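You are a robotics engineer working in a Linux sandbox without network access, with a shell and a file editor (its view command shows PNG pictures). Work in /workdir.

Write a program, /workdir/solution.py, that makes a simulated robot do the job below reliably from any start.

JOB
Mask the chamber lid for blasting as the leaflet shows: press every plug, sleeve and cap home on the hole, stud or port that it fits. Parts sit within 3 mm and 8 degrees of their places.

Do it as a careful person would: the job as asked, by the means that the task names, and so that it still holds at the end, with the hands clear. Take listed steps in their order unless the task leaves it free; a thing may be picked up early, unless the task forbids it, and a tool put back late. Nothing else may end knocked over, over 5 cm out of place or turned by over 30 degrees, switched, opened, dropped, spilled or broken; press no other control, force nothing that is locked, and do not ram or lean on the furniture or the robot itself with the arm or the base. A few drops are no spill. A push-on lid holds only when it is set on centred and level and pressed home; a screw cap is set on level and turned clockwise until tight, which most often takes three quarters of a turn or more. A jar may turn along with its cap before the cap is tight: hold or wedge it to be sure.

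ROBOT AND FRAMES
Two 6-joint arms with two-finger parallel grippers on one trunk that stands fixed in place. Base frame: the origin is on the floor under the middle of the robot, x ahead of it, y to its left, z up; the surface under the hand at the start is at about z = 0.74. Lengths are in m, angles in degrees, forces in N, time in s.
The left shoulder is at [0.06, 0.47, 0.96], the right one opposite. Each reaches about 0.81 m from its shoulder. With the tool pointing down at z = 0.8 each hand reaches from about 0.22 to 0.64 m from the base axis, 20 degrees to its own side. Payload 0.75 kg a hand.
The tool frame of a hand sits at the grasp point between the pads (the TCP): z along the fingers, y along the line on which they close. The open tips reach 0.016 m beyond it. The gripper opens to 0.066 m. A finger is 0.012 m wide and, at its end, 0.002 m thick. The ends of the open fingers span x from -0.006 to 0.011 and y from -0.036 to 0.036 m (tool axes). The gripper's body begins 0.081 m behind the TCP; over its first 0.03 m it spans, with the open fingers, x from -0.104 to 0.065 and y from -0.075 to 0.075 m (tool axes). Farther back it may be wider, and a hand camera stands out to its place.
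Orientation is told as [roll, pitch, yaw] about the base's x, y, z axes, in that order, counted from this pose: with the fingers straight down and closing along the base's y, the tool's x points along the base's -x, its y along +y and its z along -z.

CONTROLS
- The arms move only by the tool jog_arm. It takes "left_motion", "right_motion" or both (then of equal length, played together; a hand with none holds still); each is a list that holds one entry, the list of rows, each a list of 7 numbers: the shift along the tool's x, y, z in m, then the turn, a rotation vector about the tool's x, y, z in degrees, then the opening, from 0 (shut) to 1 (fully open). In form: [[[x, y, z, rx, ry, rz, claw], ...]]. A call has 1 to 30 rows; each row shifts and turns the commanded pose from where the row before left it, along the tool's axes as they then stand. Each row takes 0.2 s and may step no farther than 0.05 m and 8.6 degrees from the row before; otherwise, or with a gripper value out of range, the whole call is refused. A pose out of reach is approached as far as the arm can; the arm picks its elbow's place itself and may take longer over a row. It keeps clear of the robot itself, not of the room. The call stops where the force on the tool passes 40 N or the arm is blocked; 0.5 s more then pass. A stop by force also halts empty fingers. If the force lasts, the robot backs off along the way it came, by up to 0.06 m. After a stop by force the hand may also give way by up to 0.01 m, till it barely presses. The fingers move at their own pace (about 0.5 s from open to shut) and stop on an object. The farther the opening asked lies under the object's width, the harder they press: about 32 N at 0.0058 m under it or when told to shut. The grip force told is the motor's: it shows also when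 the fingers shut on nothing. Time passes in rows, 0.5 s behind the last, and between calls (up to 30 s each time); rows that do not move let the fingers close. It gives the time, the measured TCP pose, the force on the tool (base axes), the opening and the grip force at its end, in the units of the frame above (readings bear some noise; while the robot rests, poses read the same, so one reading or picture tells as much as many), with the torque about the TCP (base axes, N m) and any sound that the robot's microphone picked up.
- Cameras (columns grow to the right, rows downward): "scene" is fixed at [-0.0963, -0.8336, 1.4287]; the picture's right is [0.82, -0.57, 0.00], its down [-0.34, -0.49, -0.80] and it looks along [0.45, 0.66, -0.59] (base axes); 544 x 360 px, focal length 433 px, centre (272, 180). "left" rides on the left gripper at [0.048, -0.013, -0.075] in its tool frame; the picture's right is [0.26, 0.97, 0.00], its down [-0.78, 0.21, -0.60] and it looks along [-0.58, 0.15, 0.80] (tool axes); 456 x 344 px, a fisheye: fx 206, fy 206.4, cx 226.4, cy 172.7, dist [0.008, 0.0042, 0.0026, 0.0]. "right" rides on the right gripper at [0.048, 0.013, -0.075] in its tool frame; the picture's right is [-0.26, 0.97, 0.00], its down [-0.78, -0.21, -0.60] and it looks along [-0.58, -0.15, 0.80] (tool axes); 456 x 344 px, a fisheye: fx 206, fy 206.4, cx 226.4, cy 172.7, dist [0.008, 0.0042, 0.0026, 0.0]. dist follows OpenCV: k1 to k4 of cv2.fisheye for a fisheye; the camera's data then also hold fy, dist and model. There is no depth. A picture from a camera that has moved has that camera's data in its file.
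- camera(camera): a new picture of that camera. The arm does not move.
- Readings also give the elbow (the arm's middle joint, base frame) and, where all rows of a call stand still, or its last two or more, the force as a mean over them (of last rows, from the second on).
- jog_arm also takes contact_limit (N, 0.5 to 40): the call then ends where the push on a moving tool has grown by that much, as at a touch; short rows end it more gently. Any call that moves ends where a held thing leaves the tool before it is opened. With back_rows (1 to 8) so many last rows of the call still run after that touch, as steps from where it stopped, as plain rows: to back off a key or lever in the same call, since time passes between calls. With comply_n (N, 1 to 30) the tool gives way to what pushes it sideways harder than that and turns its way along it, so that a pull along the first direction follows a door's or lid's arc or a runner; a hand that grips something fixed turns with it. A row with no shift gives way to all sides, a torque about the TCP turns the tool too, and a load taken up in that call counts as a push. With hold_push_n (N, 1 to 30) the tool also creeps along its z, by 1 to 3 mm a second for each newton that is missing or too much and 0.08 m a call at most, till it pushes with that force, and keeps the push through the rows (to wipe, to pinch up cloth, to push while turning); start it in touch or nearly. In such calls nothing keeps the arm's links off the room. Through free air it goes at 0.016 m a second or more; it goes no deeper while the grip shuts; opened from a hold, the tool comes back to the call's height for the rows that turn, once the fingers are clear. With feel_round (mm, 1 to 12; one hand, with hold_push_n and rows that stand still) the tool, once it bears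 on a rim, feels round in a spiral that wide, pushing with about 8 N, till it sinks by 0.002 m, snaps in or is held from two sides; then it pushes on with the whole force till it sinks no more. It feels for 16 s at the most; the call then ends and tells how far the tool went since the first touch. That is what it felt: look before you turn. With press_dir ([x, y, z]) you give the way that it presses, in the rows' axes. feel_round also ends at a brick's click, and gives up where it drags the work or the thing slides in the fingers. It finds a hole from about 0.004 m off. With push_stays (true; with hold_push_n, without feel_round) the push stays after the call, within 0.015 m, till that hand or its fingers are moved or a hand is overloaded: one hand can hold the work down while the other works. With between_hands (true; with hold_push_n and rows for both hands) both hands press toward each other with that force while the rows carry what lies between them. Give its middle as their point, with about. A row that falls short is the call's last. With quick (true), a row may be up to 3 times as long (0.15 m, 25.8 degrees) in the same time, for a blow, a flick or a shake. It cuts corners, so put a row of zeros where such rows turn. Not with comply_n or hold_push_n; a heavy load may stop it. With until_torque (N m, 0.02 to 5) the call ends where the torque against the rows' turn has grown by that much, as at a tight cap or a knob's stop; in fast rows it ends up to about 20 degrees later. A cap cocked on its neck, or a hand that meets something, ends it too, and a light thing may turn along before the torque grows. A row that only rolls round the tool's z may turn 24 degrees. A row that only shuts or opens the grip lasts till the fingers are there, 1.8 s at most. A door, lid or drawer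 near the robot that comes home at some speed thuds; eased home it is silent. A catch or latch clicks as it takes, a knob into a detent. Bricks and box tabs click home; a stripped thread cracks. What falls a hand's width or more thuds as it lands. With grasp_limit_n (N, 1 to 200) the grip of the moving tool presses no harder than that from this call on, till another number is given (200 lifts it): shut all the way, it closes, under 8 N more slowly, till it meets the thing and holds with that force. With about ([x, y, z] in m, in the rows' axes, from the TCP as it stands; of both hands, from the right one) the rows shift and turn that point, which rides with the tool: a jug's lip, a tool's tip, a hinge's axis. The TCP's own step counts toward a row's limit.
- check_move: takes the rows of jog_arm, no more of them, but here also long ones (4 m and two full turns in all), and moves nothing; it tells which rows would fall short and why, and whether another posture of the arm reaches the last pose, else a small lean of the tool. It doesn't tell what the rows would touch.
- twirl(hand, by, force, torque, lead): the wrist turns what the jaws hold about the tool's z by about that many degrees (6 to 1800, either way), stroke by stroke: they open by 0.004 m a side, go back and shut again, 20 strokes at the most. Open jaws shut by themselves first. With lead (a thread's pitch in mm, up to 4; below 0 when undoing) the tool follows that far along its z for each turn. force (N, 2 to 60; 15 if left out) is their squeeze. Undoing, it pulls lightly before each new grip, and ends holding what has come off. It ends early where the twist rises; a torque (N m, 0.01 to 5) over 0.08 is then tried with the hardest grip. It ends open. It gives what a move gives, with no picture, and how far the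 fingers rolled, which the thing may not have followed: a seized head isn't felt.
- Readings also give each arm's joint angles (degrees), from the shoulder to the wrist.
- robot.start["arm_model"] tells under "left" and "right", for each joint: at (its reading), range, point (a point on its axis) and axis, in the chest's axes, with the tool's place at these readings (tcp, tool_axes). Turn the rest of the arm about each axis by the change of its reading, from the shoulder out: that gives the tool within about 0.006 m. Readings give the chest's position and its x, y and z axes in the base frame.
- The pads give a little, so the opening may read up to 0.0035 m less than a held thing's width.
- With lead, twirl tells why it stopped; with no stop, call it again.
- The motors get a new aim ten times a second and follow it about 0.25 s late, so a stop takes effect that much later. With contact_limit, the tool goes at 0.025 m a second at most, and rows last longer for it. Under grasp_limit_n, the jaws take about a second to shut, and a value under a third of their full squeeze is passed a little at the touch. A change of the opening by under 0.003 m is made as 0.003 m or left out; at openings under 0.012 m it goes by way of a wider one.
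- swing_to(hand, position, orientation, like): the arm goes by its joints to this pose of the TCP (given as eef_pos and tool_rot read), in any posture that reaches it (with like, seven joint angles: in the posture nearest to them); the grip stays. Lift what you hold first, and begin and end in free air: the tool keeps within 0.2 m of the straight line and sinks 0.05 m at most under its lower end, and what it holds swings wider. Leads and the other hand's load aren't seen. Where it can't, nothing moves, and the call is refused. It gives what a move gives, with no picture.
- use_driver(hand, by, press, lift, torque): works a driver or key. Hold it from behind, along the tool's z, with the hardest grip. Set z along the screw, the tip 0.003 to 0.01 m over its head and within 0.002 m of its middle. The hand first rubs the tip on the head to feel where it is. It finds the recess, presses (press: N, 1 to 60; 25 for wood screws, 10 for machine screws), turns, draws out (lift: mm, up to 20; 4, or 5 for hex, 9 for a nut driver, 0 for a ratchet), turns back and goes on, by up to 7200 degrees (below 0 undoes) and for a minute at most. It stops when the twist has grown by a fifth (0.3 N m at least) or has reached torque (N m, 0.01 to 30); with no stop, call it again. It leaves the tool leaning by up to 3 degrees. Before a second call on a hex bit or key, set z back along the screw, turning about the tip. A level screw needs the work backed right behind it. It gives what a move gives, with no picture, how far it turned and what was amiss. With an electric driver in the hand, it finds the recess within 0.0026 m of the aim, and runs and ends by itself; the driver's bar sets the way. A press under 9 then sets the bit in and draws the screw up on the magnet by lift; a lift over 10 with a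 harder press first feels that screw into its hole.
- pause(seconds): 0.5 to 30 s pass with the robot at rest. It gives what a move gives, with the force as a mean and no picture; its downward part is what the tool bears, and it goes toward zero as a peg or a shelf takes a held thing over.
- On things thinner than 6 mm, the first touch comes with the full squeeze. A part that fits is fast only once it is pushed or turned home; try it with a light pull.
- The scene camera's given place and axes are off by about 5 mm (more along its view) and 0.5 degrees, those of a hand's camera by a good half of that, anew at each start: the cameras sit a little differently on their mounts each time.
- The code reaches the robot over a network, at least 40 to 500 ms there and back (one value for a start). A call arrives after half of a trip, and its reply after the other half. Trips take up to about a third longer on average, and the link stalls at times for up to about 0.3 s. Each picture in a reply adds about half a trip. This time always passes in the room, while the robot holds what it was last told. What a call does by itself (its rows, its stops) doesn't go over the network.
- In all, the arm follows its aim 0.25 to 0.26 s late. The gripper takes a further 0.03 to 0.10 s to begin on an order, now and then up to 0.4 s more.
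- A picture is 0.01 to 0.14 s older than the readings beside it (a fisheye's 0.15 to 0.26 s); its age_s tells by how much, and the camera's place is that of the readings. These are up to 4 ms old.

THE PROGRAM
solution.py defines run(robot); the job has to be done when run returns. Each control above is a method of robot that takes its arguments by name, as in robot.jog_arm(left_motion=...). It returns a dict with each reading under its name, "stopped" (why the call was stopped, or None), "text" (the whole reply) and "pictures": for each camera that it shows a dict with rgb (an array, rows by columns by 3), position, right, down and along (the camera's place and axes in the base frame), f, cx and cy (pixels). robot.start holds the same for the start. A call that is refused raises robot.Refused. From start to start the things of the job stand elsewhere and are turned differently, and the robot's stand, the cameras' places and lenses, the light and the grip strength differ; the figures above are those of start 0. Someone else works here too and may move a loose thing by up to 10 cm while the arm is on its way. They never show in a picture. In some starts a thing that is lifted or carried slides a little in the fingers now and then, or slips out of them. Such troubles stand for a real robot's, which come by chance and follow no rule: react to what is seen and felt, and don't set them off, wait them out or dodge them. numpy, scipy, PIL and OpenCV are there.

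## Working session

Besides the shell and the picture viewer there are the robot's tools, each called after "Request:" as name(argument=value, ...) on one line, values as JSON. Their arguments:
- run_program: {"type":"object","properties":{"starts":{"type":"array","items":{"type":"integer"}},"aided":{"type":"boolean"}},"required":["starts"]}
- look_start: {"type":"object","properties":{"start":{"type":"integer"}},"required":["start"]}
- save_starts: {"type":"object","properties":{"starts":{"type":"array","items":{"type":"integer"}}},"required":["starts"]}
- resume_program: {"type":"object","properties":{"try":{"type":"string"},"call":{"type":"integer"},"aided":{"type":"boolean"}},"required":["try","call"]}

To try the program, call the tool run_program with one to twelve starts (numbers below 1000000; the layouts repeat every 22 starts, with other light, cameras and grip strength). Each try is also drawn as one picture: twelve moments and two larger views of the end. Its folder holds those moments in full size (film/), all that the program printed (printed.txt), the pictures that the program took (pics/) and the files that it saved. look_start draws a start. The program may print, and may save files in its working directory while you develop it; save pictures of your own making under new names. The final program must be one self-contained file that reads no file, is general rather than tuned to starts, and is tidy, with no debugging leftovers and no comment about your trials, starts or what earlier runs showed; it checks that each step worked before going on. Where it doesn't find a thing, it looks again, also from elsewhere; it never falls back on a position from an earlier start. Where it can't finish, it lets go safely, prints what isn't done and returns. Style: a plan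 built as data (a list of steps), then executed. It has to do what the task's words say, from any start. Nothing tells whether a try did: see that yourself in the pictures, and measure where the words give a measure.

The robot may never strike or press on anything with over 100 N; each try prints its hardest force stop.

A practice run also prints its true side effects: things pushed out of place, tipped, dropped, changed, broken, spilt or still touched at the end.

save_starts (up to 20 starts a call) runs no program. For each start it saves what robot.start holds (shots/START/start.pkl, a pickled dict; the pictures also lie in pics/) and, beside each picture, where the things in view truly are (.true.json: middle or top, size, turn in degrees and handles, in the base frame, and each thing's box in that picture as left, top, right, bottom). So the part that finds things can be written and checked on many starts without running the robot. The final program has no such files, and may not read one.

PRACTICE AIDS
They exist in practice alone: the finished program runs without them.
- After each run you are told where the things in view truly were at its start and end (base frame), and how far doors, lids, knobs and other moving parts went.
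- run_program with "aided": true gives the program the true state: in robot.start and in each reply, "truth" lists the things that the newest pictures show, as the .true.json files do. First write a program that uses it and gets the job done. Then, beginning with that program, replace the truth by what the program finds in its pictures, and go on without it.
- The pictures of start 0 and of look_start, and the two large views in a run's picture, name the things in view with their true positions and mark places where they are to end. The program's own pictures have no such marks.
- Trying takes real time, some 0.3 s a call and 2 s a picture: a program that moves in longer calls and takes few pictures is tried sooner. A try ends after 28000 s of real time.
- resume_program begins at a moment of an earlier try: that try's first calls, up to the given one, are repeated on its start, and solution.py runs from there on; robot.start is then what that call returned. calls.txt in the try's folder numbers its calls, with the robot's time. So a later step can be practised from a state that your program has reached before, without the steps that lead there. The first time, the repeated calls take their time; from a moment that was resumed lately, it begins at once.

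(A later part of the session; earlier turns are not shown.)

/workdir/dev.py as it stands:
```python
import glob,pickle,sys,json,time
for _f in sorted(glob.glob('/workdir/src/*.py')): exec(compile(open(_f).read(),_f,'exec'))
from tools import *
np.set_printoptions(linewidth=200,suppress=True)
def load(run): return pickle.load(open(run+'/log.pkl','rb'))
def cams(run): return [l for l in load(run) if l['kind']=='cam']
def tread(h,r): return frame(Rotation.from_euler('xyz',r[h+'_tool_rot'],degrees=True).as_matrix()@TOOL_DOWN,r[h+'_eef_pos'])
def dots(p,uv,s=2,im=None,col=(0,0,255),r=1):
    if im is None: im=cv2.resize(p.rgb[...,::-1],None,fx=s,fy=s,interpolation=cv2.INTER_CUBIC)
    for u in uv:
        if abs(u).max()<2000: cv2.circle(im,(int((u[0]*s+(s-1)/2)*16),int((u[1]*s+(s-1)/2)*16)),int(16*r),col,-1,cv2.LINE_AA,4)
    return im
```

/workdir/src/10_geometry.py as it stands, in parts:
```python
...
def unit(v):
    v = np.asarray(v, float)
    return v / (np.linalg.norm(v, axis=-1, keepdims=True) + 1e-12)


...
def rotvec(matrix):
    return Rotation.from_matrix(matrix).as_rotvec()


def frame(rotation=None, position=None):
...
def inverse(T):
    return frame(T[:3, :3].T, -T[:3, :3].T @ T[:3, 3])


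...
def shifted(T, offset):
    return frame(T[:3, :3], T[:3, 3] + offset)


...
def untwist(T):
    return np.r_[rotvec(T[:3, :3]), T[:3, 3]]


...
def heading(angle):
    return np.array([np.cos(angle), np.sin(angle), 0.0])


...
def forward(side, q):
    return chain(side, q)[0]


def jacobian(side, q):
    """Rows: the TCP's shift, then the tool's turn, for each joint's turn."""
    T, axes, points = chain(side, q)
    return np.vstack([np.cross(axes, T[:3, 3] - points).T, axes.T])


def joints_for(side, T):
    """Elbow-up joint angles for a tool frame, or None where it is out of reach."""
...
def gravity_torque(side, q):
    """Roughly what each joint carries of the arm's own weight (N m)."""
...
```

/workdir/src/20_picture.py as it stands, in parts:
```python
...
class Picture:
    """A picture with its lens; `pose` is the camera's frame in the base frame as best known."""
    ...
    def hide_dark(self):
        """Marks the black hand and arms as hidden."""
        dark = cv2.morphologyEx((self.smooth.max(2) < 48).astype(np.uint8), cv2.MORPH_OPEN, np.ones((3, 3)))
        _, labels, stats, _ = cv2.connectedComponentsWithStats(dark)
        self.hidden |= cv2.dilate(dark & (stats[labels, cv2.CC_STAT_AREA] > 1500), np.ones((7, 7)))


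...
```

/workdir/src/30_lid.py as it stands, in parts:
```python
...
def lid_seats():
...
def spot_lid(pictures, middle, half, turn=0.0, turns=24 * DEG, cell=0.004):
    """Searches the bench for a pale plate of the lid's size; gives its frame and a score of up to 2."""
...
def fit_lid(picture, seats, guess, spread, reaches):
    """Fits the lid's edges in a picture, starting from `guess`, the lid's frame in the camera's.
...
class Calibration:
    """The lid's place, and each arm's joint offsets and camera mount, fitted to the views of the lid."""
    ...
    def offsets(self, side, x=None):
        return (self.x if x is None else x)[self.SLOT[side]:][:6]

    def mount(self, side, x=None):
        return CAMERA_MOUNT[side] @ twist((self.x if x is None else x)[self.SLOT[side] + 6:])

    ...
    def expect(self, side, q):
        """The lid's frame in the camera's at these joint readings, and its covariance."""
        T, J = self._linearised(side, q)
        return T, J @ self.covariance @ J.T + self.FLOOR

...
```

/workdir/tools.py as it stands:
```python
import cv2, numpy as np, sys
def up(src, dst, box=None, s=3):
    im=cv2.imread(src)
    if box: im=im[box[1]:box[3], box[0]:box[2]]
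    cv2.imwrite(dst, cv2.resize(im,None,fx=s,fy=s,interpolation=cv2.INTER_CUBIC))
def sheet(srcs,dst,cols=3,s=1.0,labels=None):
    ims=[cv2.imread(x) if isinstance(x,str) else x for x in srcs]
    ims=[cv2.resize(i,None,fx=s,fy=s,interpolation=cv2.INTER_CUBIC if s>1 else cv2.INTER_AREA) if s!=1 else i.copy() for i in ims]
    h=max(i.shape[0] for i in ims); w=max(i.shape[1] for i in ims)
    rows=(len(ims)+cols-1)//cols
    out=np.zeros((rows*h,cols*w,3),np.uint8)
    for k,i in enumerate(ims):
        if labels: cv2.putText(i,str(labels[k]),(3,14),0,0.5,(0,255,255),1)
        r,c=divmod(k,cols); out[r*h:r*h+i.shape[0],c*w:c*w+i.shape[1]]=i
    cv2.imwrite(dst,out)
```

```bash
cd /workdir; cat > src/40_arm.py <<'EOF'


# ---------------------------------------------------------------- moving an arm

FULL_OPENING = 0.066
JOINT_STIFFNESS = np.array([43.0, 360.0, 315.0, 40.0, 100.0, 20.0])
JOINT_FRICTION = np.array([0.39, 0.2, 0.2, 0.25, 0.2, 0.55]) * DEG
LOAD_FRICTION = np.array([0.0, 0.5, 0.55, 0.5, 0.5, 0.0])
JOINT_LOW = np.array([-170, -98, 26, -165, 14, -168]) * DEG
JOINT_HIGH = np.array([170, 67, 165, 165, 121, 168]) * DEG


class Arm:
    """One arm. Its joints lag behind their aims by sag and friction, which every move allows for."""

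    def __init__(self, robot, side, calibration):
        self.robot, self.side, self.calibration = robot, side, calibration
        self.claw = 1.0
        self.learned = np.zeros((2, 6))
        self.note(robot.start)
        self.aim = self.q - self.lag(self.q, np.zeros(6))

    def note(self, reply):
        side = self.side
        turn = Rotation.from_euler("xyz", reply[f"{side}_tool_rot"], degrees=True).as_matrix()
        read = frame(turn @ TOOL_DOWN, reply[f"{side}_eef_pos"])
        q = np.array(reply[f"{side}_joint angles"])[[0, 1, 3, 4, 5, 6]] * DEG * JOINT_SENSE[side]
        T = forward(side, q)
        miss = np.r_[read[:3, 3] - T[:3, 3], rotvec(read[:3, :3] @ T[:3, :3].T)]
        spread = np.r_[[0.12 * MM] * 3, [0.05 * DEG] * 3]
        J = jacobian(side, q) / spread[:, None]
        self.q = q + np.linalg.solve(J.T @ J + np.eye(6) / (0.04 * DEG) ** 2, J.T @ (miss / spread))
        self.opening = reply[f"{side}_opening"]
        self.reply = reply

    @property
    def pose(self):
        return self.calibration.tool(self.side, self.q)

    def joints(self, T):
        """The joint readings at which the tool truly has this frame, or None."""
        q = joints_for(self.side, T)
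        if q is None:
            return None
        q = q - self.calibration.offsets(self.side)
        return q if (q > JOINT_LOW).all() and (q < JOINT_HIGH).all() else None

    def lag(self, q, ways):
        """Readings minus aims for joints that slide these ways (-1, 0 or 1)."""
        sag = gravity_torque(self.side, q) / JOINT_STIFFNESS
        learned = np.where(ways > 0, self.learned[1], np.where(ways < 0, self.learned[0], self.learned.mean(0)))
        return sag - ways * (JOINT_FRICTION + LOAD_FRICTION * abs(sag)) + learned

    def play(self, aims, still=0, **options):
        """Leads the aim through these joint angles in rows that the robot accepts."""
        rows, T = [], forward(self.side, self.aim)
        for aim in aims:
            count = 1
            while True:
                frames = [T] + [forward(self.side, self.aim + (aim - self.aim) * (k + 1) / count) for k in range(count)]
                steps = np.array([untwist(inverse(A) @ B) for A, B in zip(frames, frames[1:])])
                size = max(np.linalg.norm(steps[:, 3:], axis=1).max() / 0.045,
                           np.linalg.norm(steps[:, :3], axis=1).max() / (8.2 * DEG),
                           abs(aim - self.aim).max() / count / (12 * DEG))
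                if size <= 1:
                    break
                count = int(count * size) + 1
            rows += [[*step[3:], *(step[:3] / DEG), self.claw] for step in steps]
            self.aim, T = aim.copy(), frames[-1]
        rows += [[0] * 6 + [self.claw]] * still
        for first in range(0, len(rows), 30):
            part = [[float(value) for value in row] for row in rows[first:first + 30]]
            self.note(self.robot.jog_arm(**{f"{self.side}_motion": [part]}, **options))
            if self.reply["stopped"]:
                return False
        return True

    def reset_aim(self):
        """Gives the robot an absolute aim at the present place, so that the aim is known exactly."""
        aim = self.q - self.lag(self.q, np.zeros(6))
        T = forward(self.side, aim)
        like = np.insert(aim * JOINT_SENSE[self.side] / DEG, 2, 0.0)
        angles = Rotation.from_matrix(T[:3, :3] @ TOOL_DOWN).as_euler("xyz", degrees=True)
        self.note(self.robot.swing_to(hand=self.side, position=T[:3, 3].tolist(), orientation=angles.tolist(),
                                      like=like.tolist()))
        self.aim = aim

    def travel(self, path, still=1):
        """Moves through these joint readings."""
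        aims, before = [], self.q
        for q in path:
            aims.append(q - self.lag(q, np.clip((q - before) / DEG, -1, 1)))
            before = q
        return self.play(aims, still)

    def look(self):
        picture = Picture(self.robot.camera(camera=self.side)["pictures"][self.side])
        picture.pose = self.pose @ self.calibration.mount(self.side)
        picture.hide_dark()
        return picture
EOF
cat > exbase.py <<'EOF'

import pickle, time, traceback
class Rec:
    def __init__(s,robot):
        s.robot=robot; s.start=robot.start; s.Refused=robot.Refused; s.log=[]; s.last=robot.start; s.arms={}; s.tag=''; s.truth=robot.start.get('truth')
    def __getattr__(s,name):
        def call(**k):
            r=getattr(s.robot,name)(**k)
            if name=='camera':
                c=k['camera']; s.truth=r.get('truth')
                s.log.append(dict(kind='cam',h=c,tag=s.tag,pic=r['pictures'][c],truth=r.get('truth'),r={a:b for a,b in s.last.items() if a not in('pictures','truth','text','arm_model')},q={h:a.q.copy() for h,a in s.arms.items()},x=next(iter(s.arms.values())).calibration.x.copy() if s.arms else None))
            else:
                s.last=r; h=k.get('hand') or ('left' if 'left_motion' in k else 'right')
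                s.log.append(dict(kind=name,h=h,tag=s.tag,k=k,aim=s.arms[h].aim.copy() if s.arms else None,r={a:b for a,b in r.items() if a not in('pictures','truth')}))
                if r['stopped']: print('STOPPED',s.tag,r['stopped'])
            return r
        return call
    def save(s): pickle.dump(s.log,open('log.pkl','wb'))
def tool(z,xhint,p):
    z=unit(z); x=unit(xhint-z*(xhint@z)); return frame(np.array([x,np.cross(z,x),z]).T,p)
def leaned(p,lean,az,roll):
    """tool z leans toward azimuth az; roll 0: camera on the low side"""
    return frame(rot(az*EZ)@rot(-lean*EY)@TOOL_DOWN@rot(roll*EZ),p)
def lid_look(arm,cal,seats):
    p=arm.look(); T,S=cal.expect(arm.side,arm.q); sd=np.sqrt(np.trace(S[3:,3:])+.01*np.trace(S[:3,:3])); T0=T
    if sd>.004:
        W,sc=spot_lid([p],cal.lid()[:3,3],np.array([.06,.06]),cal.x[0],10*DEG,.003); T=inverse(p.pose)@W; re=[14,10,7,5,3,2]
    else: re=[5,3,2]
    T,I,sh=fit_lid(p,seats,T,S*4,re)
    if sh>.45: cal.add(arm.side,arm.q,T,I)
    e=untwist(inverse(T0)@T); print('lid',arm.side,round(sd/MM,1),round(sh,2),(e[:3]/DEG).round(2),(e[3:]/MM).round(1))
def setup(rb,n=7,sides=('left','right')):
    pics=[Picture(d) for d in rb.start['pictures'].values()]
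    W,sc=spot_lid(pics,np.array([.5,0,0]),np.array([.25,.5])); cal=Calibration(W); seats=lid_seats()
    A={h:Arm(rb,h,cal) for h in ('left','right')}; rb.arms=A
    park={h:np.array([0,-20,110,0,90,0])*DEG for h in A}
    for h in A: A[h].reset_aim(); A[h].travel([park[h]])
    for h in sides:
        a=A[h]; cnt=0
        for dx,dy,dz,lean,daz,roll in [(-.05,0,.17,10,0,0),(-.04,0,.13,25,20,-40),(-.03,.03,.11,20,-35,60),(-.06,0,.10,35,0,0),(-.03,-.03,.11,0,0,-70),(-.03,0,.10,25,45,30),(-.03,0,.11,25,-50,-20),(-.04,0,.11,-5,0,80)][:n]:
            p=cal.lid()[:3,3]+[dx,dy,dz]; d=p-SHOULDER[h]; az=np.arctan2(d[1],d[0])
            for back in np.arange(0,.3,.01):
                q=a.joints(leaned(p-back*heading(az),lean*DEG+back*2,az+daz*DEG,roll*DEG))
                if q is not None and q[2]>35*DEG: break
            else: continue
            a.travel([q],2); lid_look(a,cal,seats)
        a.travel([park[h]])
        print(h,(cal.offsets(h)/DEG).round(2),(cal.x[cal.SLOT[h]+6:][:6]*[57,57,57,1e3,1e3,1e3]).round(2))
    print('lid',cal.x[:4].round(4))
    return A,cal,seats,park
def run(robot):
    rb=Rec(robot); np.set_printoptions(linewidth=200,suppress=True)
    try: main(rb)
    finally: rb.save()
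EOF
cat > ex2.py <<'EOF'
def main(rb):
    A,cal,seats,park=setup(rb,8)
    rng=np.random.default_rng(1)
    rb.tag='fric'
    for h in A:
        a=A[h]
        for k in range(10):
            while True:
                az=rng.uniform(0,50)*DEG*(1 if h=='right' else -1); p=SHOULDER[h]+heading(az)*rng.uniform(.25,.62); p[2]=rng.uniform(.88,.92)
                q=a.joints(leaned(p,rng.uniform(0,45)*DEG,az+rng.uniform(-80,80)*DEG,rng.uniform(-150,150)*DEG))
                if q is not None and p[0]<cal.x[1]: break
            a.travel([q])
            s=rng.choice([-1,1],6)
            for sg in (1,-1):
                a0=a.aim.copy(); a.play([a0+sg*s*2.6*DEG*(i+1)/4 for i in range(4)],1)
                for m in range(2): a.play([a.aim+sg*s*.15*DEG],1)
        a.travel([park[h]])
EOF
cat src/*.py exbase.py ex2.py > solution.py
```

```text
(no output)
```

Request:
run_program(starts=[14,7,16])

```text
start 14: the program ran to its end; ended at 385 s after 182 calls; force stops 0; side effects: none; picture: runs/007_start14/film.png
truly, at the start (base frame, m): small masking plug middle [0.535, 0.287, 0.747], turned 132.0 degrees; small masking plug middle [0.496, 0.356, 0.747], turned 71.0 degrees; small masking plug middle [0.272, 0.107, 0.747], turned 155.0 degrees; small masking plug middle [0.417, 0.427, 0.747], turned 110.0 degrees; large masking plug middle [0.423, -0.268, 0.749], turned -120.0 degrees; large masking plug middle [0.506, -0.405, 0.749], turned -110.0 degrees; large masking plug middle [0.345, -0.132, 0.749], turned -119.0 degrees; stud sleeve middle [0.479, 0.206, 0.747], turned 103.0 degrees; stud sleeve middle [0.274, 0.296, 0.747], turned -97.0 degrees; slot plug middle [0.27, -0.325, 0.749], turned 63.0 degrees; wide port cap middle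 [0.319, 0.039, 0.747], turned -40.0 degrees; wide port cap middle [0.55, 0.025, 0.747], turned -131.0 degrees; narrow port cap middle [0.609, 0.121, 0.747], turned 65.0 degrees; narrow port cap middle [0.286, -0.077, 0.747], turned -52.0 degrees; leaflet middle [0.664, -0.251, 0.873], turned -88.0 degrees
truly, at the end (base frame, m): small masking plug middle [0.272, 0.107, 0.747], turned 155.0 degrees; large masking plug middle [0.423, -0.268, 0.749], turned -120.0 degrees; large masking plug middle [0.506, -0.405, 0.749], turned -110.0 degrees; large masking plug middle [0.345, -0.132, 0.749], turned -119.0 degrees; stud sleeve middle [0.274, 0.296, 0.747], turned -97.0 degrees; slot plug middle [0.27, -0.325, 0.749], turned 63.0 degrees; wide port cap middle [0.319, 0.039, 0.747], turned -40.0 degrees; wide port cap middle [0.55, 0.025, 0.747], turned -131.0 degrees; narrow port cap middle [0.609, 0.121, 0.747], turned 65.0 degrees; narrow port cap middle [0.286, -0.077, 0.747], turned -52.0 degrees; pole rod middle [0.475, 0.737, 0.782], turned -90.0 degrees
lid left 58.0 0.63 [ 2.03 -0.06 -0.09] [6.7 0.5 0.2]
lid left 5.0 0.61 [-0.15  0.33 -0.26] [-2.7 -1.  -0.8]
lid left 3.6 0.73 [ 0.17 -0.22 -0.07] [-0.3 -1.1 -0. ]
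lid left 1.0 0.6 [-0.13  0.12 -0.05] [-0.   0.2 -0.1]
lid left 1.1 0.58 [-0.05  0.03  0.02] [ 0.   0.3 -0.3]
lid left 0.8 0.6 [-0.    0.05  0.13] [-0.4  0.   0. ]
lid left 0.7 0.63 [ 0.01 -0.01 -0.04] [-0.1  0.4 -0.1]
lid left 0.7 0.68 [-0.02 -0.09  0.01] [-0.1 -0.2  0.1]
left [ 0.34  0.   -0.15 -1.25 -1.23  0.39] [-0.23 -0.13 -0.06 -1.74 -1.4   1.31]
lid right 53.0 0.72 [-1.03 -1.44  5.11] [1.6 3.2 0.7]
lid right 4.6 0.59 [ 0.09 -0.38  0.21] [-0.7  0.   0.2]
lid right 3.1 0.65 [ 0.05  0.13 -0.08] [-1.1  0.1  0.4]
lid right 1.0 0.72 [-0.07  0.19 -0.03] [-0.1 -0.4  0.1]
lid right 0.8 0.72 [ 0.    0.08 -0.03] [-0.3 -0.1 -0.1]
lid right 0.7 0.61 [-0.05 -0.06 -0.07] [ 0.1 -0.2  0.1]
lid right 0.7 0.73 [ 0.03  0.13 -0.04] [-0.3 -0.3  0.2]
lid right 0.7 0.74 [ 0.14  0.08 -0.02] [-0.3  0.3  0.2]
right [-0.79 -0.06 -0.04  1.14  0.06  4.4 ] [-0.1  -0.17 -0.02  1.1  -1.08  0.39]
lid [-0.0047  0.4491  0.0078  0.7759]

start 7: the program ran to its end; ended at 301 s after 182 calls; force stops 0; side effects: none; picture: runs/007_start7/film.png
truly, at the start (base frame, m): small masking plug middle [0.55, 0.221, 0.747], turned 155.0 degrees; small masking plug middle [0.564, 0.396, 0.747], turned 136.0 degrees; small masking plug middle [0.701, 0.145, 0.747], turned -178.0 degrees; small masking plug middle [0.602, 0.306, 0.747], turned -52.0 degrees; large masking plug middle [0.505, -0.363, 0.749], turned 84.0 degrees; large masking plug middle [0.547, -0.309, 0.749], turned -133.0 degrees; large masking plug middle [0.367, -0.294, 0.749], turned 70.0 degrees; stud sleeve middle [0.354, 0.126, 0.747], turned -87.0 degrees; stud sleeve middle [0.612, 0.356, 0.747], turned -14.0 degrees; slot plug middle [0.382, -0.143, 0.749], turned 105.0 degrees; wide port cap middle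 [0.404, 0.054, 0.747], turned 154.0 degrees; wide port cap middle [0.566, -0.219, 0.747], turned -145.0 degrees; narrow port cap middle [0.39, 0.418, 0.747], turned 146.0 degrees; narrow port cap middle [0.371, -0.062, 0.747], turned 79.0 degrees
truly, at the end (base frame, m): small masking plug middle [0.55, 0.221, 0.747], turned 155.0 degrees; small masking plug middle [0.701, 0.145, 0.747], turned -178.0 degrees; small masking plug middle [0.602, 0.306, 0.747], turned -52.0 degrees; large masking plug middle [0.505, -0.363, 0.749], turned 84.0 degrees; large masking plug middle [0.547, -0.309, 0.749], turned -133.0 degrees; large masking plug middle [0.367, -0.294, 0.749], turned 70.0 degrees; stud sleeve middle [0.354, 0.126, 0.747], turned -87.0 degrees; stud sleeve middle [0.612, 0.356, 0.747], turned -14.0 degrees; slot plug middle [0.382, -0.143, 0.749], turned 105.0 degrees; wide port cap middle [0.404, 0.054, 0.747], turned 154.0 degrees; wide port cap middle [0.566, -0.219, 0.747], turned -145.0 degrees; narrow port cap middle [0.39, 0.418, 0.747], turned 146.0 degrees; narrow port cap middle [0.371, -0.062, 0.747], turned 79.0 degrees
lid left 60.5 0.72 [-1.16  1.66  2.71] [ 0.4 -1.  -2.8]
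lid left 5.1 0.52 [ 0.13 -0.05 -0.32] [2.5 0.8 0.9]
lid left 3.8 0.69 [ 0.13 -0.02 -0.11] [-3.3 -2.5 -1. ]
lid left 1.3 0.66 [0.05 0.07 0.05] [ 0.5 -0.8  0.4]
lid left 0.9 0.68 [-0.08 -0.02  0.08] [-0.5 -0.8  0.1]
lid left 0.8 0.59 [-0.03  0.08  0.15] [0.  0.4 0.3]
lid left 0.7 0.67 [-0.16 -0.08  0.  ] [-0.   0.1 -0. ]
lid left 0.7 0.62 [-0.06 -0.04  0.04] [ 0.2 -0.6  0.1]
left [-0.73 -0.03  0.1   1.54 -0.37  0.74] [-0.03  0.05  0.02  2.02 -0.03 -3.25]
lid right 55.5 0.68 [-0.22  1.15  0.62] [-3.1 -4.4 -4. ]
lid right 4.1 0.07 [ 0.35  0.32 -3.89] [ 3.8 40.3 -0.8]
lid right 6.1 0.59 [ 0.12 -0.32 -0.23] [0.6 5.8 1.3]
lid right 1.8 0.65 [0.08 0.1  0.13] [-1.3  0.1 -0.2]
lid right 1.0 0.61 [0.23 0.01 0.19] [-0.4 -0.2 -0.1]
lid right 0.9 0.63 [ 0.03 -0.09  0.09] [-0.4 -0.3  0.1]
lid right 0.8 0.63 [0.22 0.07 0.02] [0.8 0.9 0.4]
lid right 0.7 0.67 [0.18 0.11 0.07] [-0.8 -0.1 -0.3]
right [ 0.25  0.36 -0.45 -0.45 -0.89  0.04] [-0.07 -0.12 -0.1   0.98  2.32  1.49]
lid [0.0003 0.5479 0.0119 0.7755]

start 16: the program ran to its end; ended at 304 s after 180 calls; force stops 0; side effects: none; picture: runs/007_start16/film.png
truly, at the start (base frame, m): small masking plug middle [0.354, 0.177, 0.747], turned -31.0 degrees; small masking plug middle [0.536, -0.039, 0.747], turned -150.0 degrees; small masking plug middle [0.373, -0.119, 0.747], turned 171.0 degrees; small masking plug middle [0.292, -0.098, 0.747], turned 158.0 degrees; large masking plug middle [0.308, -0.507, 0.749], turned -151.0 degrees; large masking plug middle [0.452, -0.675, 0.749], turned -112.0 degrees; large masking plug middle [0.364, -0.403, 0.749], turned 95.0 degrees; stud sleeve middle [0.621, -0.287, 0.747], turned -66.0 degrees; stud sleeve middle [0.329, -0.014, 0.747], turned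 -123.0 degrees; slot plug middle [0.326, -0.317, 0.749], turned 63.0 degrees; wide port cap middle [0.36, -0.242, 0.747], turned 57.0 degrees; wide port cap middle [0.468, -0.54, 0.747], turned -166.0 degrees; narrow port cap middle [0.632, -0.205, 0.747], turned -102.0 degrees; narrow port cap middle [0.55, -0.428, 0.747], turned 141.0 degrees; leaflet middle [0.703, -0.542, 0.873], turned -91.0 degrees
truly, at the end (base frame, m): small masking plug middle [0.354, 0.177, 0.747], turned -31.0 degrees; small masking plug middle [0.536, -0.039, 0.747], turned -150.0 degrees; small masking plug middle [0.373, -0.119, 0.747], turned 171.0 degrees; small masking plug middle [0.292, -0.098, 0.747], turned 158.0 degrees; large masking plug middle [0.308, -0.507, 0.749], turned -151.0 degrees; large masking plug middle [0.364, -0.403, 0.749], turned 95.0 degrees; stud sleeve middle [0.621, -0.287, 0.747], turned -66.0 degrees; stud sleeve middle [0.329, -0.014, 0.747], turned -123.0 degrees; slot plug middle [0.326, -0.317, 0.749], turned 63.0 degrees; wide port cap middle [0.36, -0.242, 0.747], turned 57.0 degrees; wide port cap middle [0.468, -0.54, 0.747], turned -166.0 degrees; narrow port cap middle [0.632, -0.205, 0.747], turned -102.0 degrees; narrow port cap middle [0.55, -0.428, 0.747], turned 141.0 degrees; pole rod middle [0.525, 0.487, 0.782], turned -90.0 degrees; pole rod middle [0.525, 0.539, 0.782], turned -90.0 degrees; source plate middle [0.44, 0.635, 0.745], turned -92.0 degrees
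lid left 66.3 0.7 [ 0.02 -3.35 -3.2 ] [-5.6 -8.2  7.5]
lid left 6.4 0.72 [0.74 0.11 0.11] [ 0.2  1.9 -3.6]
lid left 4.4 0.75 [-0.2  -0.73  0.42] [3.5 1.3 1. ]
lid left 0.8 0.61 [0.01 0.13 0.03] [-0.2  0.5  0.2]
lid left 0.9 0.68 [ 0.13 -0.04  0.02] [ 0.5  0.3 -0.3]
lid left 1.0 0.6 [-0.11  0.01  0.  ] [0.3 0.1 0.1]
lid left 0.8 0.74 [ 0.09  0.   -0.07] [-0.2 -0.1  0.1]
lid left 0.7 0.63 [ 0.01 -0.1  -0.04] [0.1 0.1 0. ]
left [ 0.56 -0.29 -0.11 -1.32  2.2  -3.44] [-0.21 -0.05 -0.13 -0.43  0.75  2.2 ]
lid right 48.1 0.72 [ 0.16 -0.06 -3.88] [ 5.7 -7.8 -1.2]
lid right 4.6 0.13 [ 0.32 -0.21  1.72] [-0.3 37.  -0.2]
lid right 6.4 0.57 [-0.4   0.06 -0.42] [-6.7  3.8 -0.3]
lid right 1.7 0.65 [ 0.07 -0.15  0.05] [-0.7 -0.2 -0.2]
lid right 1.3 0.66 [-0.03  0.03  0.12] [-0.4 -0.1 -0.2]
lid right 0.8 0.76 [0.09 0.21 0.09] [-0.1  0.2  0.5]
lid right 0.8 0.63 [ 0.1   0.02 -0.05] [-0.   0.6  0.6]
right [-0.01 -0.13 -0.    0.71 -0.02 -4.3 ] [ 0.31  0.13 -0.08  3.81 -0.3   0.19]
lid [ 0.0107  0.4948 -0.2377  0.7762]
```

```bash
cd /workdir; cat > an4.py <<'EOF'
from dev import *
class F: pass
for run in sys.argv[1:]:
  L=[l for l in load(run) if l['tag']=='fric' and l['kind']=='jog_arm']
  for h in ('left','right'):
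    rb=F(); rb.start=L[0]['r']; a=Arm(rb,h,None); D=[]
    for l in L:
        if l['h']!=h: continue
        a.note(l['r']); D.append((a.q.copy(),l['aim'],gravity_torque(h,a.q),len(l['k'][h+'_motion'][0])))
    q,aim,tau=[np.array([d[k] for d in D]) for k in range(3)]; n=np.array([d[3] for d in D])
    da=np.diff(aim,axis=0,prepend=aim[:1]); dq=np.diff(q,axis=0,prepend=q[:1])
    big=np.abs(abs(da)/DEG-2.6).max(1)<.01; small=np.abs(abs(da)/DEG-.15).max(1)<.01; k=big|small
    s=np.sign(da); e=(q-aim)/DEG; out=[]
    for j in range(6):
        A=np.c_[np.ones(len(q)),tau[:,j],-s[:,j],-s[:,j]*abs(tau[:,j])][k]
        c=np.linalg.solve(A.T@A+1e-3*np.eye(4),A.T@e[k,j]); r=e[k,j]-A@c
        out.append(f"{c.round(3)} sd{r.std():.2f} st{(dq[small,j]*s[small,j]/DEG).mean():.2f}/{(dq[small,j]*s[small,j]/DEG).std():.2f}")
    print(run[-7:],h); print('  '+'\n  '.join(out))
EOF
python3 an4.py runs/007_start14 runs/007_start7 runs/007_start16
```

```text
start14 left
  [-0.028  0.     0.33   0.   ] sd0.13 st0.14/0.14
  [0.295 0.112 0.08  0.09 ] sd0.12 st0.17/0.12
  [-0.473  0.332  0.273  0.006] sd0.14 st0.17/0.17
  [-0.107  0.368  0.053 -0.194] sd0.38 st0.10/0.43
  [-0.086  0.154  0.086  0.123] sd0.16 st0.12/0.16
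  [ 0.189  0.     0.25  -0.   ] sd0.37 st0.26/0.34
start14 right
  [0.04  0.    0.304 0.   ] sd0.12 st0.13/0.11
  [-0.222  0.201  0.178  0.077] sd0.11 st0.16/0.11
  [ 0.264  0.059  0.565 -0.053] sd0.16 st0.13/0.13
  [-0.143  0.879  0.131  0.023] sd0.25 st0.16/0.28
  [ 0.051  0.357 -0.011  0.379] sd0.15 st0.13/0.18
  [ 0.19   0.     0.234 -0.   ] sd0.28 st0.18/0.25
_start7 left
  [0.03  0.    0.295 0.   ] sd0.08 st0.14/0.12
  [0.014 0.179 0.153 0.073] sd0.15 st0.16/0.13
  [ 0.992 -0.213  0.179  0.054] sd0.27 st0.16/0.16
  [-0.116  1.48   0.085  0.13 ] sd0.25 st0.18/0.24
  [0.206 0.12  0.089 0.337] sd0.22 st0.17/0.25
  [ 0.012  0.     0.257 -0.   ] sd0.33 st0.15/0.19
_start7 right
  [0.034 0.    0.344 0.   ] sd0.11 st0.15/0.12
  [-0.158  0.163  0.146  0.085] sd0.12 st0.17/0.11
  [0.175 0.122 0.038 0.114] sd0.18 st0.18/0.12
  [ 0.04   0.863  0.059 -0.077] sd0.20 st0.14/0.24
  [0.041 0.122 0.015 0.736] sd0.18 st0.19/0.18
  [ 0.015 -0.     0.269 -0.   ] sd0.23 st0.21/0.22
start16 left
  [-0.047  0.     0.225  0.   ] sd0.10 st0.13/0.11
  [-0.157  0.161  0.204  0.07 ] sd0.12 st0.17/0.15
  [-0.058  0.185  0.773 -0.12 ] sd0.20 st0.18/0.25
  [0.045 1.123 0.095 0.282] sd0.17 st0.13/0.18
  [ 0.021  0.745  0.079 -0.192] sd0.21 st0.19/0.27
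  [-0.026 -0.     0.283 -0.   ] sd0.24 st0.22/0.22
start16 right
  [-0.058  0.     0.289  0.   ] sd0.14 st0.15/0.11
  [0.132 0.128 0.088 0.088] sd0.08 st0.17/0.09
  [-0.126  0.204  0.331  0.032] sd0.13 st0.15/0.12
  [0.08  0.46  0.064 0.256] sd0.35 st0.18/0.32
  [-0.02   0.37   0.048  0.149] sd0.18 st0.20/0.20
  [-0.125  0.     0.135  0.   ] sd0.40 st0.18/0.33
```

```bash
cd /workdir; cat > an5.py <<'EOF'
from dev import *
class F: pass
L=[l for l in load(sys.argv[1]) if l['tag']=='fric' and l['kind']=='jog_arm' and l['h']=='right']
h='right'; rb=F(); rb.start=L[0]['r']; a=Arm(rb,h,None); pq=pa=np.zeros(6); t0=0
for l in L[:45]:
    a.note(l['r'])
    print(np.sign(l['aim']-pa).astype(int),'e',((a.q-l['aim'])/DEG).round(2),'dq',((a.q-pq)/DEG).round(2) if abs(l['aim']-pa).max()<.01 else (a.q/DEG).round(0),round(l['r']['clock']-t0,1)); pq=a.q.copy(); pa=l['aim']; t0=l['r']['clock']
EOF
python3 an5.py runs/007_start14
```

```text
[ 1 -1  1 -1  1  1] e [-0.06  0.13  0.09  0.11  0.08 -0.16] dq [ 12.  -3. 130. -13.  42.  62.] 234.4
[-1  1  1  1 -1  1] e [ 0.53  0.14  0.17 -0.09 -0.22 -0.04] dq [ 10.  -1. 132. -11.  39.  65.] 2.1
[-1  1  1  1 -1  1] e [ 0.55  0.3   0.02 -0.26  0.11  0.18] dq [-0.13  0.31 -0.   -0.01  0.18  0.38] 1.4
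[-1  1  1  1 -1  1] e [0.38 0.15 0.06 0.06 0.27 0.02] dq [-0.32 -0.01  0.18  0.47  0.01 -0.02] 1.4
[ 1 -1 -1 -1  1 -1] e [-0.28  1.22  0.75  0.22  0.28  0.24] dq [ 11.  -2. 131. -13.  42.  63.] 2.0
[ 1 -1 -1 -1  1 -1] e [-0.22  1.16  0.76  0.16  0.36  0.4 ] dq [ 0.21 -0.21 -0.14 -0.21  0.22  0.  ] 1.4
[ 1 -1 -1 -1  1 -1] e [-0.14  1.15  0.91  0.02  0.19  0.55] dq [ 0.22 -0.16  0.   -0.29 -0.02  0.  ] 1.4
[ 1  1 -1  1 -1 -1] e [-0.16  0.31  0.96 -0.3   0.27  0.54] dq [  39.   10.  111.   -1.   27. -131.] 6.4
[-1 -1  1 -1 -1 -1] e [ 0.4   1.6   0.11 -0.54  0.23  0.49] dq [  37.    9.  113.   -4.   24. -134.] 2.0
[-1 -1  1 -1 -1 -1] e [ 0.39  1.74 -0.04 -0.22  0.57  0.53] dq [-0.16 -0.02 -0.01  0.18  0.19 -0.11] 1.4
[-1 -1  1 -1 -1 -1] e [ 0.48  1.63 -0.   -0.15  0.23  0.49] dq [-0.06 -0.26  0.19 -0.09 -0.49 -0.19] 1.4
[ 1  1 -1  1  1  1] e [-0.1   0.31  0.92 -0.86 -0.08  0.36] dq [  39.   10.  111.   -2.   26. -132.] 2.1
[ 1  1 -1  1  1  1] e [-0.15  0.5   0.69 -0.71  0.28  0.32] dq [ 0.11  0.34 -0.38  0.3   0.5   0.1 ] 1.4
[ 1  1 -1  1  1  1] e [-0.29  0.55  0.84 -0.26  0.11  0.17] dq [ 0.    0.21 -0.    0.6  -0.01  0.  ] 1.4
[ 1  1 -1 -1  1  1] e [-0.28  0.38  0.7   0.58 -0.03 -0.25] dq [ 57.  21. 105. -47.  67.  56.] 5.3
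[-1  1 -1 -1 -1  1] e [ 0.15  0.26  0.79  0.68  0.06 -0.62] dq [ 54.  24. 102. -49.  64.  58.] 2.1
[-1  1 -1 -1 -1  1] e [ 0.25  0.33  0.81  0.29  0.19 -0.2 ] dq [-0.05  0.23 -0.13 -0.54 -0.02  0.57] 1.4
[-1  1 -1 -1 -1  1] e [ 0.33  0.44  0.66  0.47  0.34 -0.36] dq [-0.08  0.25 -0.3   0.03 -0.   -0.01] 1.4
[ 1 -1  1  1  1 -1] e [-0.46  1.67  0.09  0.05 -0.15  0.44] dq [ 56.  23. 104. -48.  66.  57.] 2.1
[ 1 -1  1  1  1 -1] e [-0.31  1.68  0.03 -0.07 -0.08  0.51] dq [ 0.3  -0.14  0.09  0.03  0.21 -0.08] 1.4
[ 1 -1  1  1  1 -1] e [-0.45  1.84 -0.11  0.29 -0.03  0.05] dq [ 0.01  0.01  0.01  0.51  0.2  -0.61] 1.5
[-1 -1  1  1 -1  1] e [ 0.32  1.59 -0.12 -0.    0.36 -0.28] dq [ 25.  10. 109.  -6.  57.  64.] 3.1
[-1 -1  1  1  1  1] e [ 0.42  1.53 -0.13 -0.09 -0.05 -0.29] dq [ 23.   8. 112.  -3.  59.  66.] 2.0
[-1 -1  1  1  1  1] e [ 0.3   1.48  0.05  0.01  0.02 -0.04] dq [-0.28 -0.2   0.33  0.25  0.21  0.4 ] 1.4
[-1 -1  1  1  1  1] e [ 0.48  1.41  0.07 -0.13 -0.06 -0.18] dq [ 0.04 -0.22  0.17  0.02  0.08  0.01] 1.4
[ 1  1 -1 -1 -1 -1] e [-0.11  0.23  0.98 -0.02  0.04  0.71] dq [ 24.   9. 110.  -6.  57.  65.] 2.1
[ 1  1 -1 -1 -1 -1] e [-0.28  0.33  0.93  0.13  0.09  0.46] dq [-0.02  0.24 -0.2  -0.   -0.11 -0.41] 1.4
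[ 1  1 -1 -1 -1 -1] e [-0.42  0.41  0.66  0.3   0.26  0.24] dq [ 0.01  0.23 -0.42  0.02  0.02 -0.37] 1.4
[ 1  1 -1  1  1 -1] e [-0.26  0.46  0.91 -0.24  0.15  0.57] dq [  40.   31.   76.   10.   65. -132.] 6.5
[ 1 -1  1  1 -1  1] e [-0.29  1.87  0.21 -0.39  0.13 -0.32] dq [  43.   30.   78.   12.   62. -130.] 2.0
[ 1 -1  1  1 -1  1] e [-0.3   2.04  0.06 -0.55  0.29 -0.25] dq [ 0.14  0.01  0.   -0.01  0.02  0.22] 1.4
[ 1 -1  1  1 -1  1] e [-0.39  2.06  0.04 -0.4   0.16 -0.39] dq [ 0.06 -0.13  0.13  0.3  -0.29  0.01] 1.4
[-1  1 -1 -1  1 -1] e [ 0.34  0.69  0.74 -0.2   0.05  0.59] dq [  41.   31.   77.   10.   64. -132.] 2.0
[-1  1 -1 -1  1 -1] e [ 0.22  0.57  0.85 -0.09 -0.08  0.42] dq [-0.27  0.04 -0.05 -0.03  0.02 -0.33] 1.5
[-1  1 -1 -1  1 -1] e [ 0.2   0.42  1.03  0.1  -0.22  0.31] dq [-0.16 -0.01  0.03  0.04  0.02 -0.25] 1.6
[-1 -1  1 -1  1  1] e [ 0.34  1.98 -0.12  0.13  0.16 -0.37] dq [40. 22. 91. -3. 67. 99.] 6.8
[-1  1  1 -1 -1  1] e [ 0.15  0.32  0.37  0.32 -0.13 -0.46] dq [ 37.  23.  94.  -5.  64. 102.] 2.1
[-1  1  1 -1 -1  1] e [ 0.32  0.43  0.36  0.09 -0.1   0.06] dq [ 0.02  0.26  0.14 -0.38 -0.12  0.67] 1.4
[-1  1  1 -1 -1  1] e [ 0.28  0.31  0.59  0.23 -0.33 -0.11] dq [-0.2   0.04  0.38 -0.02 -0.38 -0.02] 1.5
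[ 1 -1 -1  1  1 -1] e [-0.32  1.69  1.02 -0.29 -0.16  0.62] dq [ 39.  22.  92.  -3.  66. 101.] 2.1
[ 1 -1 -1  1  1 -1] e [-0.3   1.71  1.01 -0.31 -0.17  0.47] dq [ 0.17 -0.13 -0.16  0.13  0.14 -0.3 ] 1.4
[ 1 -1 -1  1  1 -1] e [-0.3   1.67  1.07 -0.43 -0.02  0.64] dq [ 0.15 -0.19 -0.09  0.02  0.3   0.01] 1.3
[-1 -1  1 -1 -1  1] e [ 0.63  0.48  0.07 -0.17  0.86  0.16] dq [  6. -10. 141. -12.  26. 152.] 3.5
[-1  1 -1  1 -1  1] e [ 0.56 -0.07  1.1  -0.87  0.25  0.74] dq [  3.  -8. 139. -10.  23. 155.] 2.1
[-1  1 -1  1 -1  1] e [ 0.69 -0.14  1.07 -0.82  0.4   0.9 ] dq [-0.02  0.08 -0.18  0.2  -0.01  0.31] 1.4
```

```bash
cd /workdir
sed -i 's/if sd>.004:/if sd>.012:/; s/else: re=\[5,3,2\]/else: re=[10,7,5,3,2] if sd>.002 else [5,3,2]/; s/; print(.lid.,arm.side,round(sd.*$/\n    if sh<.5: print("poor lid view",arm.side,sh)/' exbase.py
python3 - <<'EOF'
import re
s=open('/workdir/src/40_arm.py').read()
s=s.replace("JOINT_STIFFNESS = np.array([43.0, 360.0, 315.0, 40.0, 100.0, 20.0])","JOINT_STIFFNESS = np.array([43.0, 365.0, 345.0, 60.0, 170.0, 20.0])")
s=s.replace("JOINT_FRICTION = np.array([0.39, 0.2, 0.2, 0.25, 0.2, 0.55]) * DEG","JOINT_FRICTION = np.array([0.31, 0.14, 0.2, 0.1, 0.1, 0.3]) * DEG")
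s=s.replace("LOAD_FRICTION = np.array([0.0, 0.5, 0.55, 0.5, 0.5, 0.0])","LOAD_FRICTION = np.array([0.0, 0.51, 0.42, 0.2, 0.5, 0.0])")
open('/workdir/src/40_arm.py','w').write(s)
EOF
cat > ex3.py <<'EOF'
def main(rb):
    A,cal,seats,park=setup(rb,8)
    for h,name,xy in [('left','green',(.272,.107)),('left','sleeve',(.274,.296)),('right','blue',(.345,-.132)),('right','slot',(.27,-.325)),('right','yellow',(.286,-.077)),('left','red',(.319,.039))]:
        a=A[h]; rb.tag=name; p=np.r_[xy,.74]; d=p-SHOULDER[h]; az=np.arctan2(d[1],d[0])
        a.travel([a.joints(leaned(p+[0,0,.15],0,az,0))])
        V=[(0,0,r) for r in (-160,-110,-55,0,55,110,160)]+[(32,s,0) for s in (-75,0,75)]
        if name in('red','yellow'): V=V[3:4]+V[-3:]
        for lean,daz,roll in V:
            T=leaned(p+[0,0,.045],lean*DEG,az+daz*DEG,roll*DEG); T=shifted(T,-.012*T[:3,0]*[1,1,0])
            if name in('red','blue','yellow'): T=shifted(T,[0,0,.012])
            q=a.joints(T)
            if q is None: continue
            a.travel([q],2); a.look()
        a.travel([a.joints(leaned(p+[0,0,.15],0,az,0)),park[h]])
    rb.tag='hand'
    R,Lf=A['right'],A['left']
    p=np.array([.39,.10,.91]); d=p-SHOULDER['right']; az=np.arctan2(d[1],d[0])
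    R.travel([R.joints(leaned(p,62*DEG,az,0))])
    for k,(pp,ln,rl) in enumerate([((.345,.06,1.13),0,0),((.27,.16,1.10),22,0)]):
        pp=np.array(pp); d=pp-SHOULDER['left']; Lf.travel([Lf.joints(leaned(pp,ln*DEG,np.arctan2(d[1],d[0]),rl*DEG))],2)
        for roll in range(-160,161,20):
            q=R.joints(leaned(p,62*DEG,az,0)); q[5]=roll*DEG*(1-2*k)
            R.claw=1.0 if k==0 else .25
            R.travel([q],2); Lf.look()
    Lf.travel([park['left']]); R.travel([park['right']])
    rb.tag='fingers'
    for h in A:
        a=A[h]; p=np.array([.33,.3*(1 if h=='left' else -1),.86]); a.travel([a.joints(leaned(p,0,0,0))])
        for c in (1,.75,.5,.3,.15,0):
            a.claw=c; a.play([],4); a.look()
EOF
cat src/*.py exbase.py ex3.py > solution.py
```

```text
(no output)
```

Request:
run_program(starts=[14], aided=true)

```text
start 14: the program crashed; ended at 308 s after 134 calls; force stops 1, the hardest at 47 N; side effects: none; picture: runs/008_start14/film.png
truly, at the start (base frame, m): small masking plug middle [0.535, 0.287, 0.747], turned 132.0 degrees; small masking plug middle [0.496, 0.356, 0.747], turned 71.0 degrees; small masking plug middle [0.272, 0.107, 0.747], turned 155.0 degrees; small masking plug middle [0.417, 0.427, 0.747], turned 110.0 degrees; large masking plug middle [0.423, -0.268, 0.749], turned -120.0 degrees; large masking plug middle [0.506, -0.405, 0.749], turned -110.0 degrees; large masking plug middle [0.345, -0.132, 0.749], turned -119.0 degrees; stud sleeve middle [0.479, 0.206, 0.747], turned 103.0 degrees; stud sleeve middle [0.274, 0.296, 0.747], turned -97.0 degrees; slot plug middle [0.27, -0.325, 0.749], turned 63.0 degrees; wide port cap middle [0.319, 0.039, 0.747], turned -40.0 degrees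; wide port cap middle [0.55, 0.025, 0.747], turned -131.0 degrees; narrow port cap middle [0.609, 0.121, 0.747], turned 65.0 degrees; narrow port cap middle [0.286, -0.077, 0.747], turned -52.0 degrees; leaflet middle [0.664, -0.251, 0.873], turned -88.0 degrees
truly, at the end (base frame, m): small masking plug middle [0.281, 0.193, 0.747], turned -74.0 degrees; large masking plug middle [0.423, -0.268, 0.749], turned -120.0 degrees; large masking plug middle [0.506, -0.405, 0.749], turned -110.0 degrees; large masking plug middle [0.34, -0.129, 0.749], turned 162.0 degrees; stud sleeve middle [0.479, 0.206, 0.747], turned 103.0 degrees; stud sleeve middle [0.296, 0.294, 0.747], turned -7.0 degrees; slot plug middle [0.267, -0.327, 0.749], turned 63.0 degrees; wide port cap middle [0.319, 0.039, 0.747], turned -40.0 degrees; wide port cap middle [0.55, 0.025, 0.747], turned -131.0 degrees; narrow port cap middle [0.609, 0.121, 0.747], turned 65.0 degrees; narrow port cap middle [0.286, -0.077, 0.747], turned -52.0 degrees; leaflet middle [0.664, -0.251, 0.873], turned -88.0 degrees
left [ 0.34  0.04 -0.14 -1.25 -1.25  0.4 ] [-0.26 -0.14 -0.06 -1.82 -1.52  1.15]
right [-0.79 -0.03 -0.04  1.14  0.05  4.38] [-0.17 -0.14 -0.    1.13 -1.38  0.39]
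lid [-0.0043  0.4491  0.0079  0.7755]
STOPPED yellow stopped in row 4 (right hand): the force on the tool passed its limit at 47 N (the readings are from after the stop); the commanded pose is now the measured one
STOPPED yellow stopped in row 15 (right hand): the arm was blocked (hand on something outside); the commanded pose is now the measured one
Traceback (most recent call last):
  File "solution.py", line 567, in run
    try: main(rb)
         ~~~~^^^^
  File "solution.py", line 586, in main
    R.travel([R.joints(leaned(p,62*DEG,az,0))])
    ~~~~~~~~^^^^^^^^^^^^^^^^^^^^^^^^^^^^^^^^^^^
  File "solution.py", line 505, in travel
    aims.append(q - self.lag(q, np.clip((q - before) / DEG, -1, 1)))
                                         ~~^~~~~~~~
TypeError: unsupported operand type(s) for -: 'NoneType' and 'float'
```

```bash
cd /workdir
cat >> exbase.py <<'EOF'
def line(a,q1,still=2):
    q0=a.q; p0,p1=a.pose[:3,3],a.calibration.tool(a.side,q1)[:3,3]; n=int(max(abs(q1-q0).max()/(8*DEG),np.linalg.norm(p1-p0)/.04))+1; path=[]
    for k in range(1,n):
        q=q0+(q1-q0)*k/n; T=a.calibration.tool(a.side,q); T[:3,3]=p0+(p1-p0)*k/n; q2=a.joints(T); path.append(q2 if q2 is not None and abs(q2-q).max()<.7 else q)
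    ok=a.travel(path+[q1],still)
    if not ok: a.aim=a.q.copy()
    return ok
EOF
python3 - <<'EOF'
s=open('/workdir/ex3.py').read()
s=s.replace("a.travel([q],2); a.look()","line(a,q); a.look()").replace("a.travel([a.joints(leaned(p+[0,0,.15],0,az,0))])","line(a,a.joints(leaned(p+[0,0,.15],0,az,0)))").replace("a.travel([a.joints(leaned(p+[0,0,.15],0,az,0)),park[h]])","line(a,a.joints(leaned(p+[0,0,.15],0,az,0))); a.travel([park[h]])")
s=s.replace("62*DEG","55*DEG").replace("[.39,.10,.91]","[.41,.10,.90]").replace("R.travel([R.joints(leaned(p,55*DEG,az,0))])","line(R,R.joints(leaned(p,55*DEG,az,0)))").replace("(.345,.06,1.13)","(.345,.07,1.14)")
s=s.replace("a.travel([a.joints(leaned(p,0,0,0))])","line(a,a.joints(leaned(p,0,0,0)))")
open('/workdir/ex3.py','w').write(s)
EOF
python3 -c "
from dev import *
exec(open('exbase.py').read())
p=np.array([.41,.10,.90]); d=p-SHOULDER['right']; az=np.arctan2(d[1],d[0]); print(joints_for('right',leaned(p,55*DEG,az,0))/DEG)
for pp,ln in [((.345,.07,1.14),0),((.27,.16,1.10),22)]:
    pp=np.array(pp); d=pp-SHOULDER['left']; print(joints_for('left',leaned(pp,ln*DEG,np.arctan2(d[1],d[0]),0))/DEG)
"; cat src/*.py exbase.py ex3.py > solution.py
```

```text
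[58.44861505 39.96970893 77.21556565  0.          7.81472541  0.        ]Traceback (most recent call last):
  File "<string>", line 6, in <module>
    pp=np.array(pp); d=pp-SHOULDER['left']; print(joints_for('left',leaned(pp,ln*DEG,np.arctan2(d[1],d[0]),0))/DEG)
                                                  ~~~~~~~~~~~~~~~~~~~~~~~~~~~~~~~~~~~~~~~~~~~~~~~~~~~~~~~~~~~~^~~~
TypeError: unsupported operand type(s) for /: 'NoneType' and 'float'
```

Request:
run_program(starts=[14], aided=true)

```text
start 14: the program crashed; ended at 363 s after 145 calls; force stops 0; side effects: none; picture: runs/009_start14/film.png
truly, at the start (base frame, m): small masking plug middle [0.535, 0.287, 0.747], turned 132.0 degrees; small masking plug middle [0.496, 0.356, 0.747], turned 71.0 degrees; small masking plug middle [0.272, 0.107, 0.747], turned 155.0 degrees; small masking plug middle [0.417, 0.427, 0.747], turned 110.0 degrees; large masking plug middle [0.423, -0.268, 0.749], turned -120.0 degrees; large masking plug middle [0.506, -0.405, 0.749], turned -110.0 degrees; large masking plug middle [0.345, -0.132, 0.749], turned -119.0 degrees; stud sleeve middle [0.479, 0.206, 0.747], turned 103.0 degrees; stud sleeve middle [0.274, 0.296, 0.747], turned -97.0 degrees; slot plug middle [0.27, -0.325, 0.749], turned 63.0 degrees; wide port cap middle [0.319, 0.039, 0.747], turned -40.0 degrees; wide port cap middle [0.55, 0.025, 0.747], turned -131.0 degrees; narrow port cap middle [0.609, 0.121, 0.747], turned 65.0 degrees; narrow port cap middle [0.286, -0.077, 0.747], turned -52.0 degrees; leaflet middle [0.664, -0.251, 0.873], turned -88.0 degrees
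truly, at the end (base frame, m): small masking plug middle [0.535, 0.287, 0.747], turned 132.0 degrees; small masking plug middle [0.272, 0.107, 0.747], turned 155.0 degrees; large masking plug middle [0.423, -0.268, 0.749], turned -120.0 degrees; large masking plug middle [0.506, -0.405, 0.749], turned -110.0 degrees; large masking plug middle [0.345, -0.132, 0.749], turned -119.0 degrees; stud sleeve middle [0.479, 0.206, 0.747], turned 103.0 degrees; stud sleeve middle [0.274, 0.296, 0.747], turned -97.0 degrees; slot plug middle [0.27, -0.325, 0.749], turned 63.0 degrees; wide port cap middle [0.319, 0.039, 0.747], turned -40.0 degrees; wide port cap middle [0.55, 0.025, 0.747], turned -131.0 degrees; narrow port cap middle [0.609, 0.121, 0.747], turned 65.0 degrees; narrow port cap middle [0.286, -0.077, 0.747], turned -52.0 degrees; pole rod middle [0.475, 0.737, 0.782], turned -90.0 degrees
left [ 0.33  0.01 -0.07 -1.25 -1.29  0.39] [-0.28 -0.14 -0.07 -1.69 -1.51  1.09]
right [-0.72 -0.13 -0.01  1.12  0.1   4.54] [-0.14 -0.16 -0.01  0.91 -1.31  0.46]
lid [-0.0062  0.4485  0.0078  0.7763]
Traceback (most recent call last):
  File "solution.py", line 567, in run
    try: main(rb)
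         ~~~~^^^^
  File "solution.py", line 593, in main
    line(R,R.joints(leaned(p,55*DEG,az,0)))
    ~~~~^^^^^^^^^^^^^^^^^^^^^^^^^^^^^^^^^^^
  File "solution.py", line 570, in line
    q0=a.q; p0,p1=a.pose[:3,3],a.calibration.tool(a.side,q1)[:3,3]; n=int(max(abs(q1-q0).max()/(8*DEG),np.linalg.norm(p1-p0)/.04))+1; path=[]
                               ~~~~~~~~~~~~~~~~~~^^^^^^^^^^^
  File "solution.py", line 383, in tool
    return forward(side, q + self.offsets(side, x))
                         ~~^~~~~~~~~~~~~~~~~~~~~~~
TypeError: unsupported operand type(s) for +: 'NoneType' and 'float'
```

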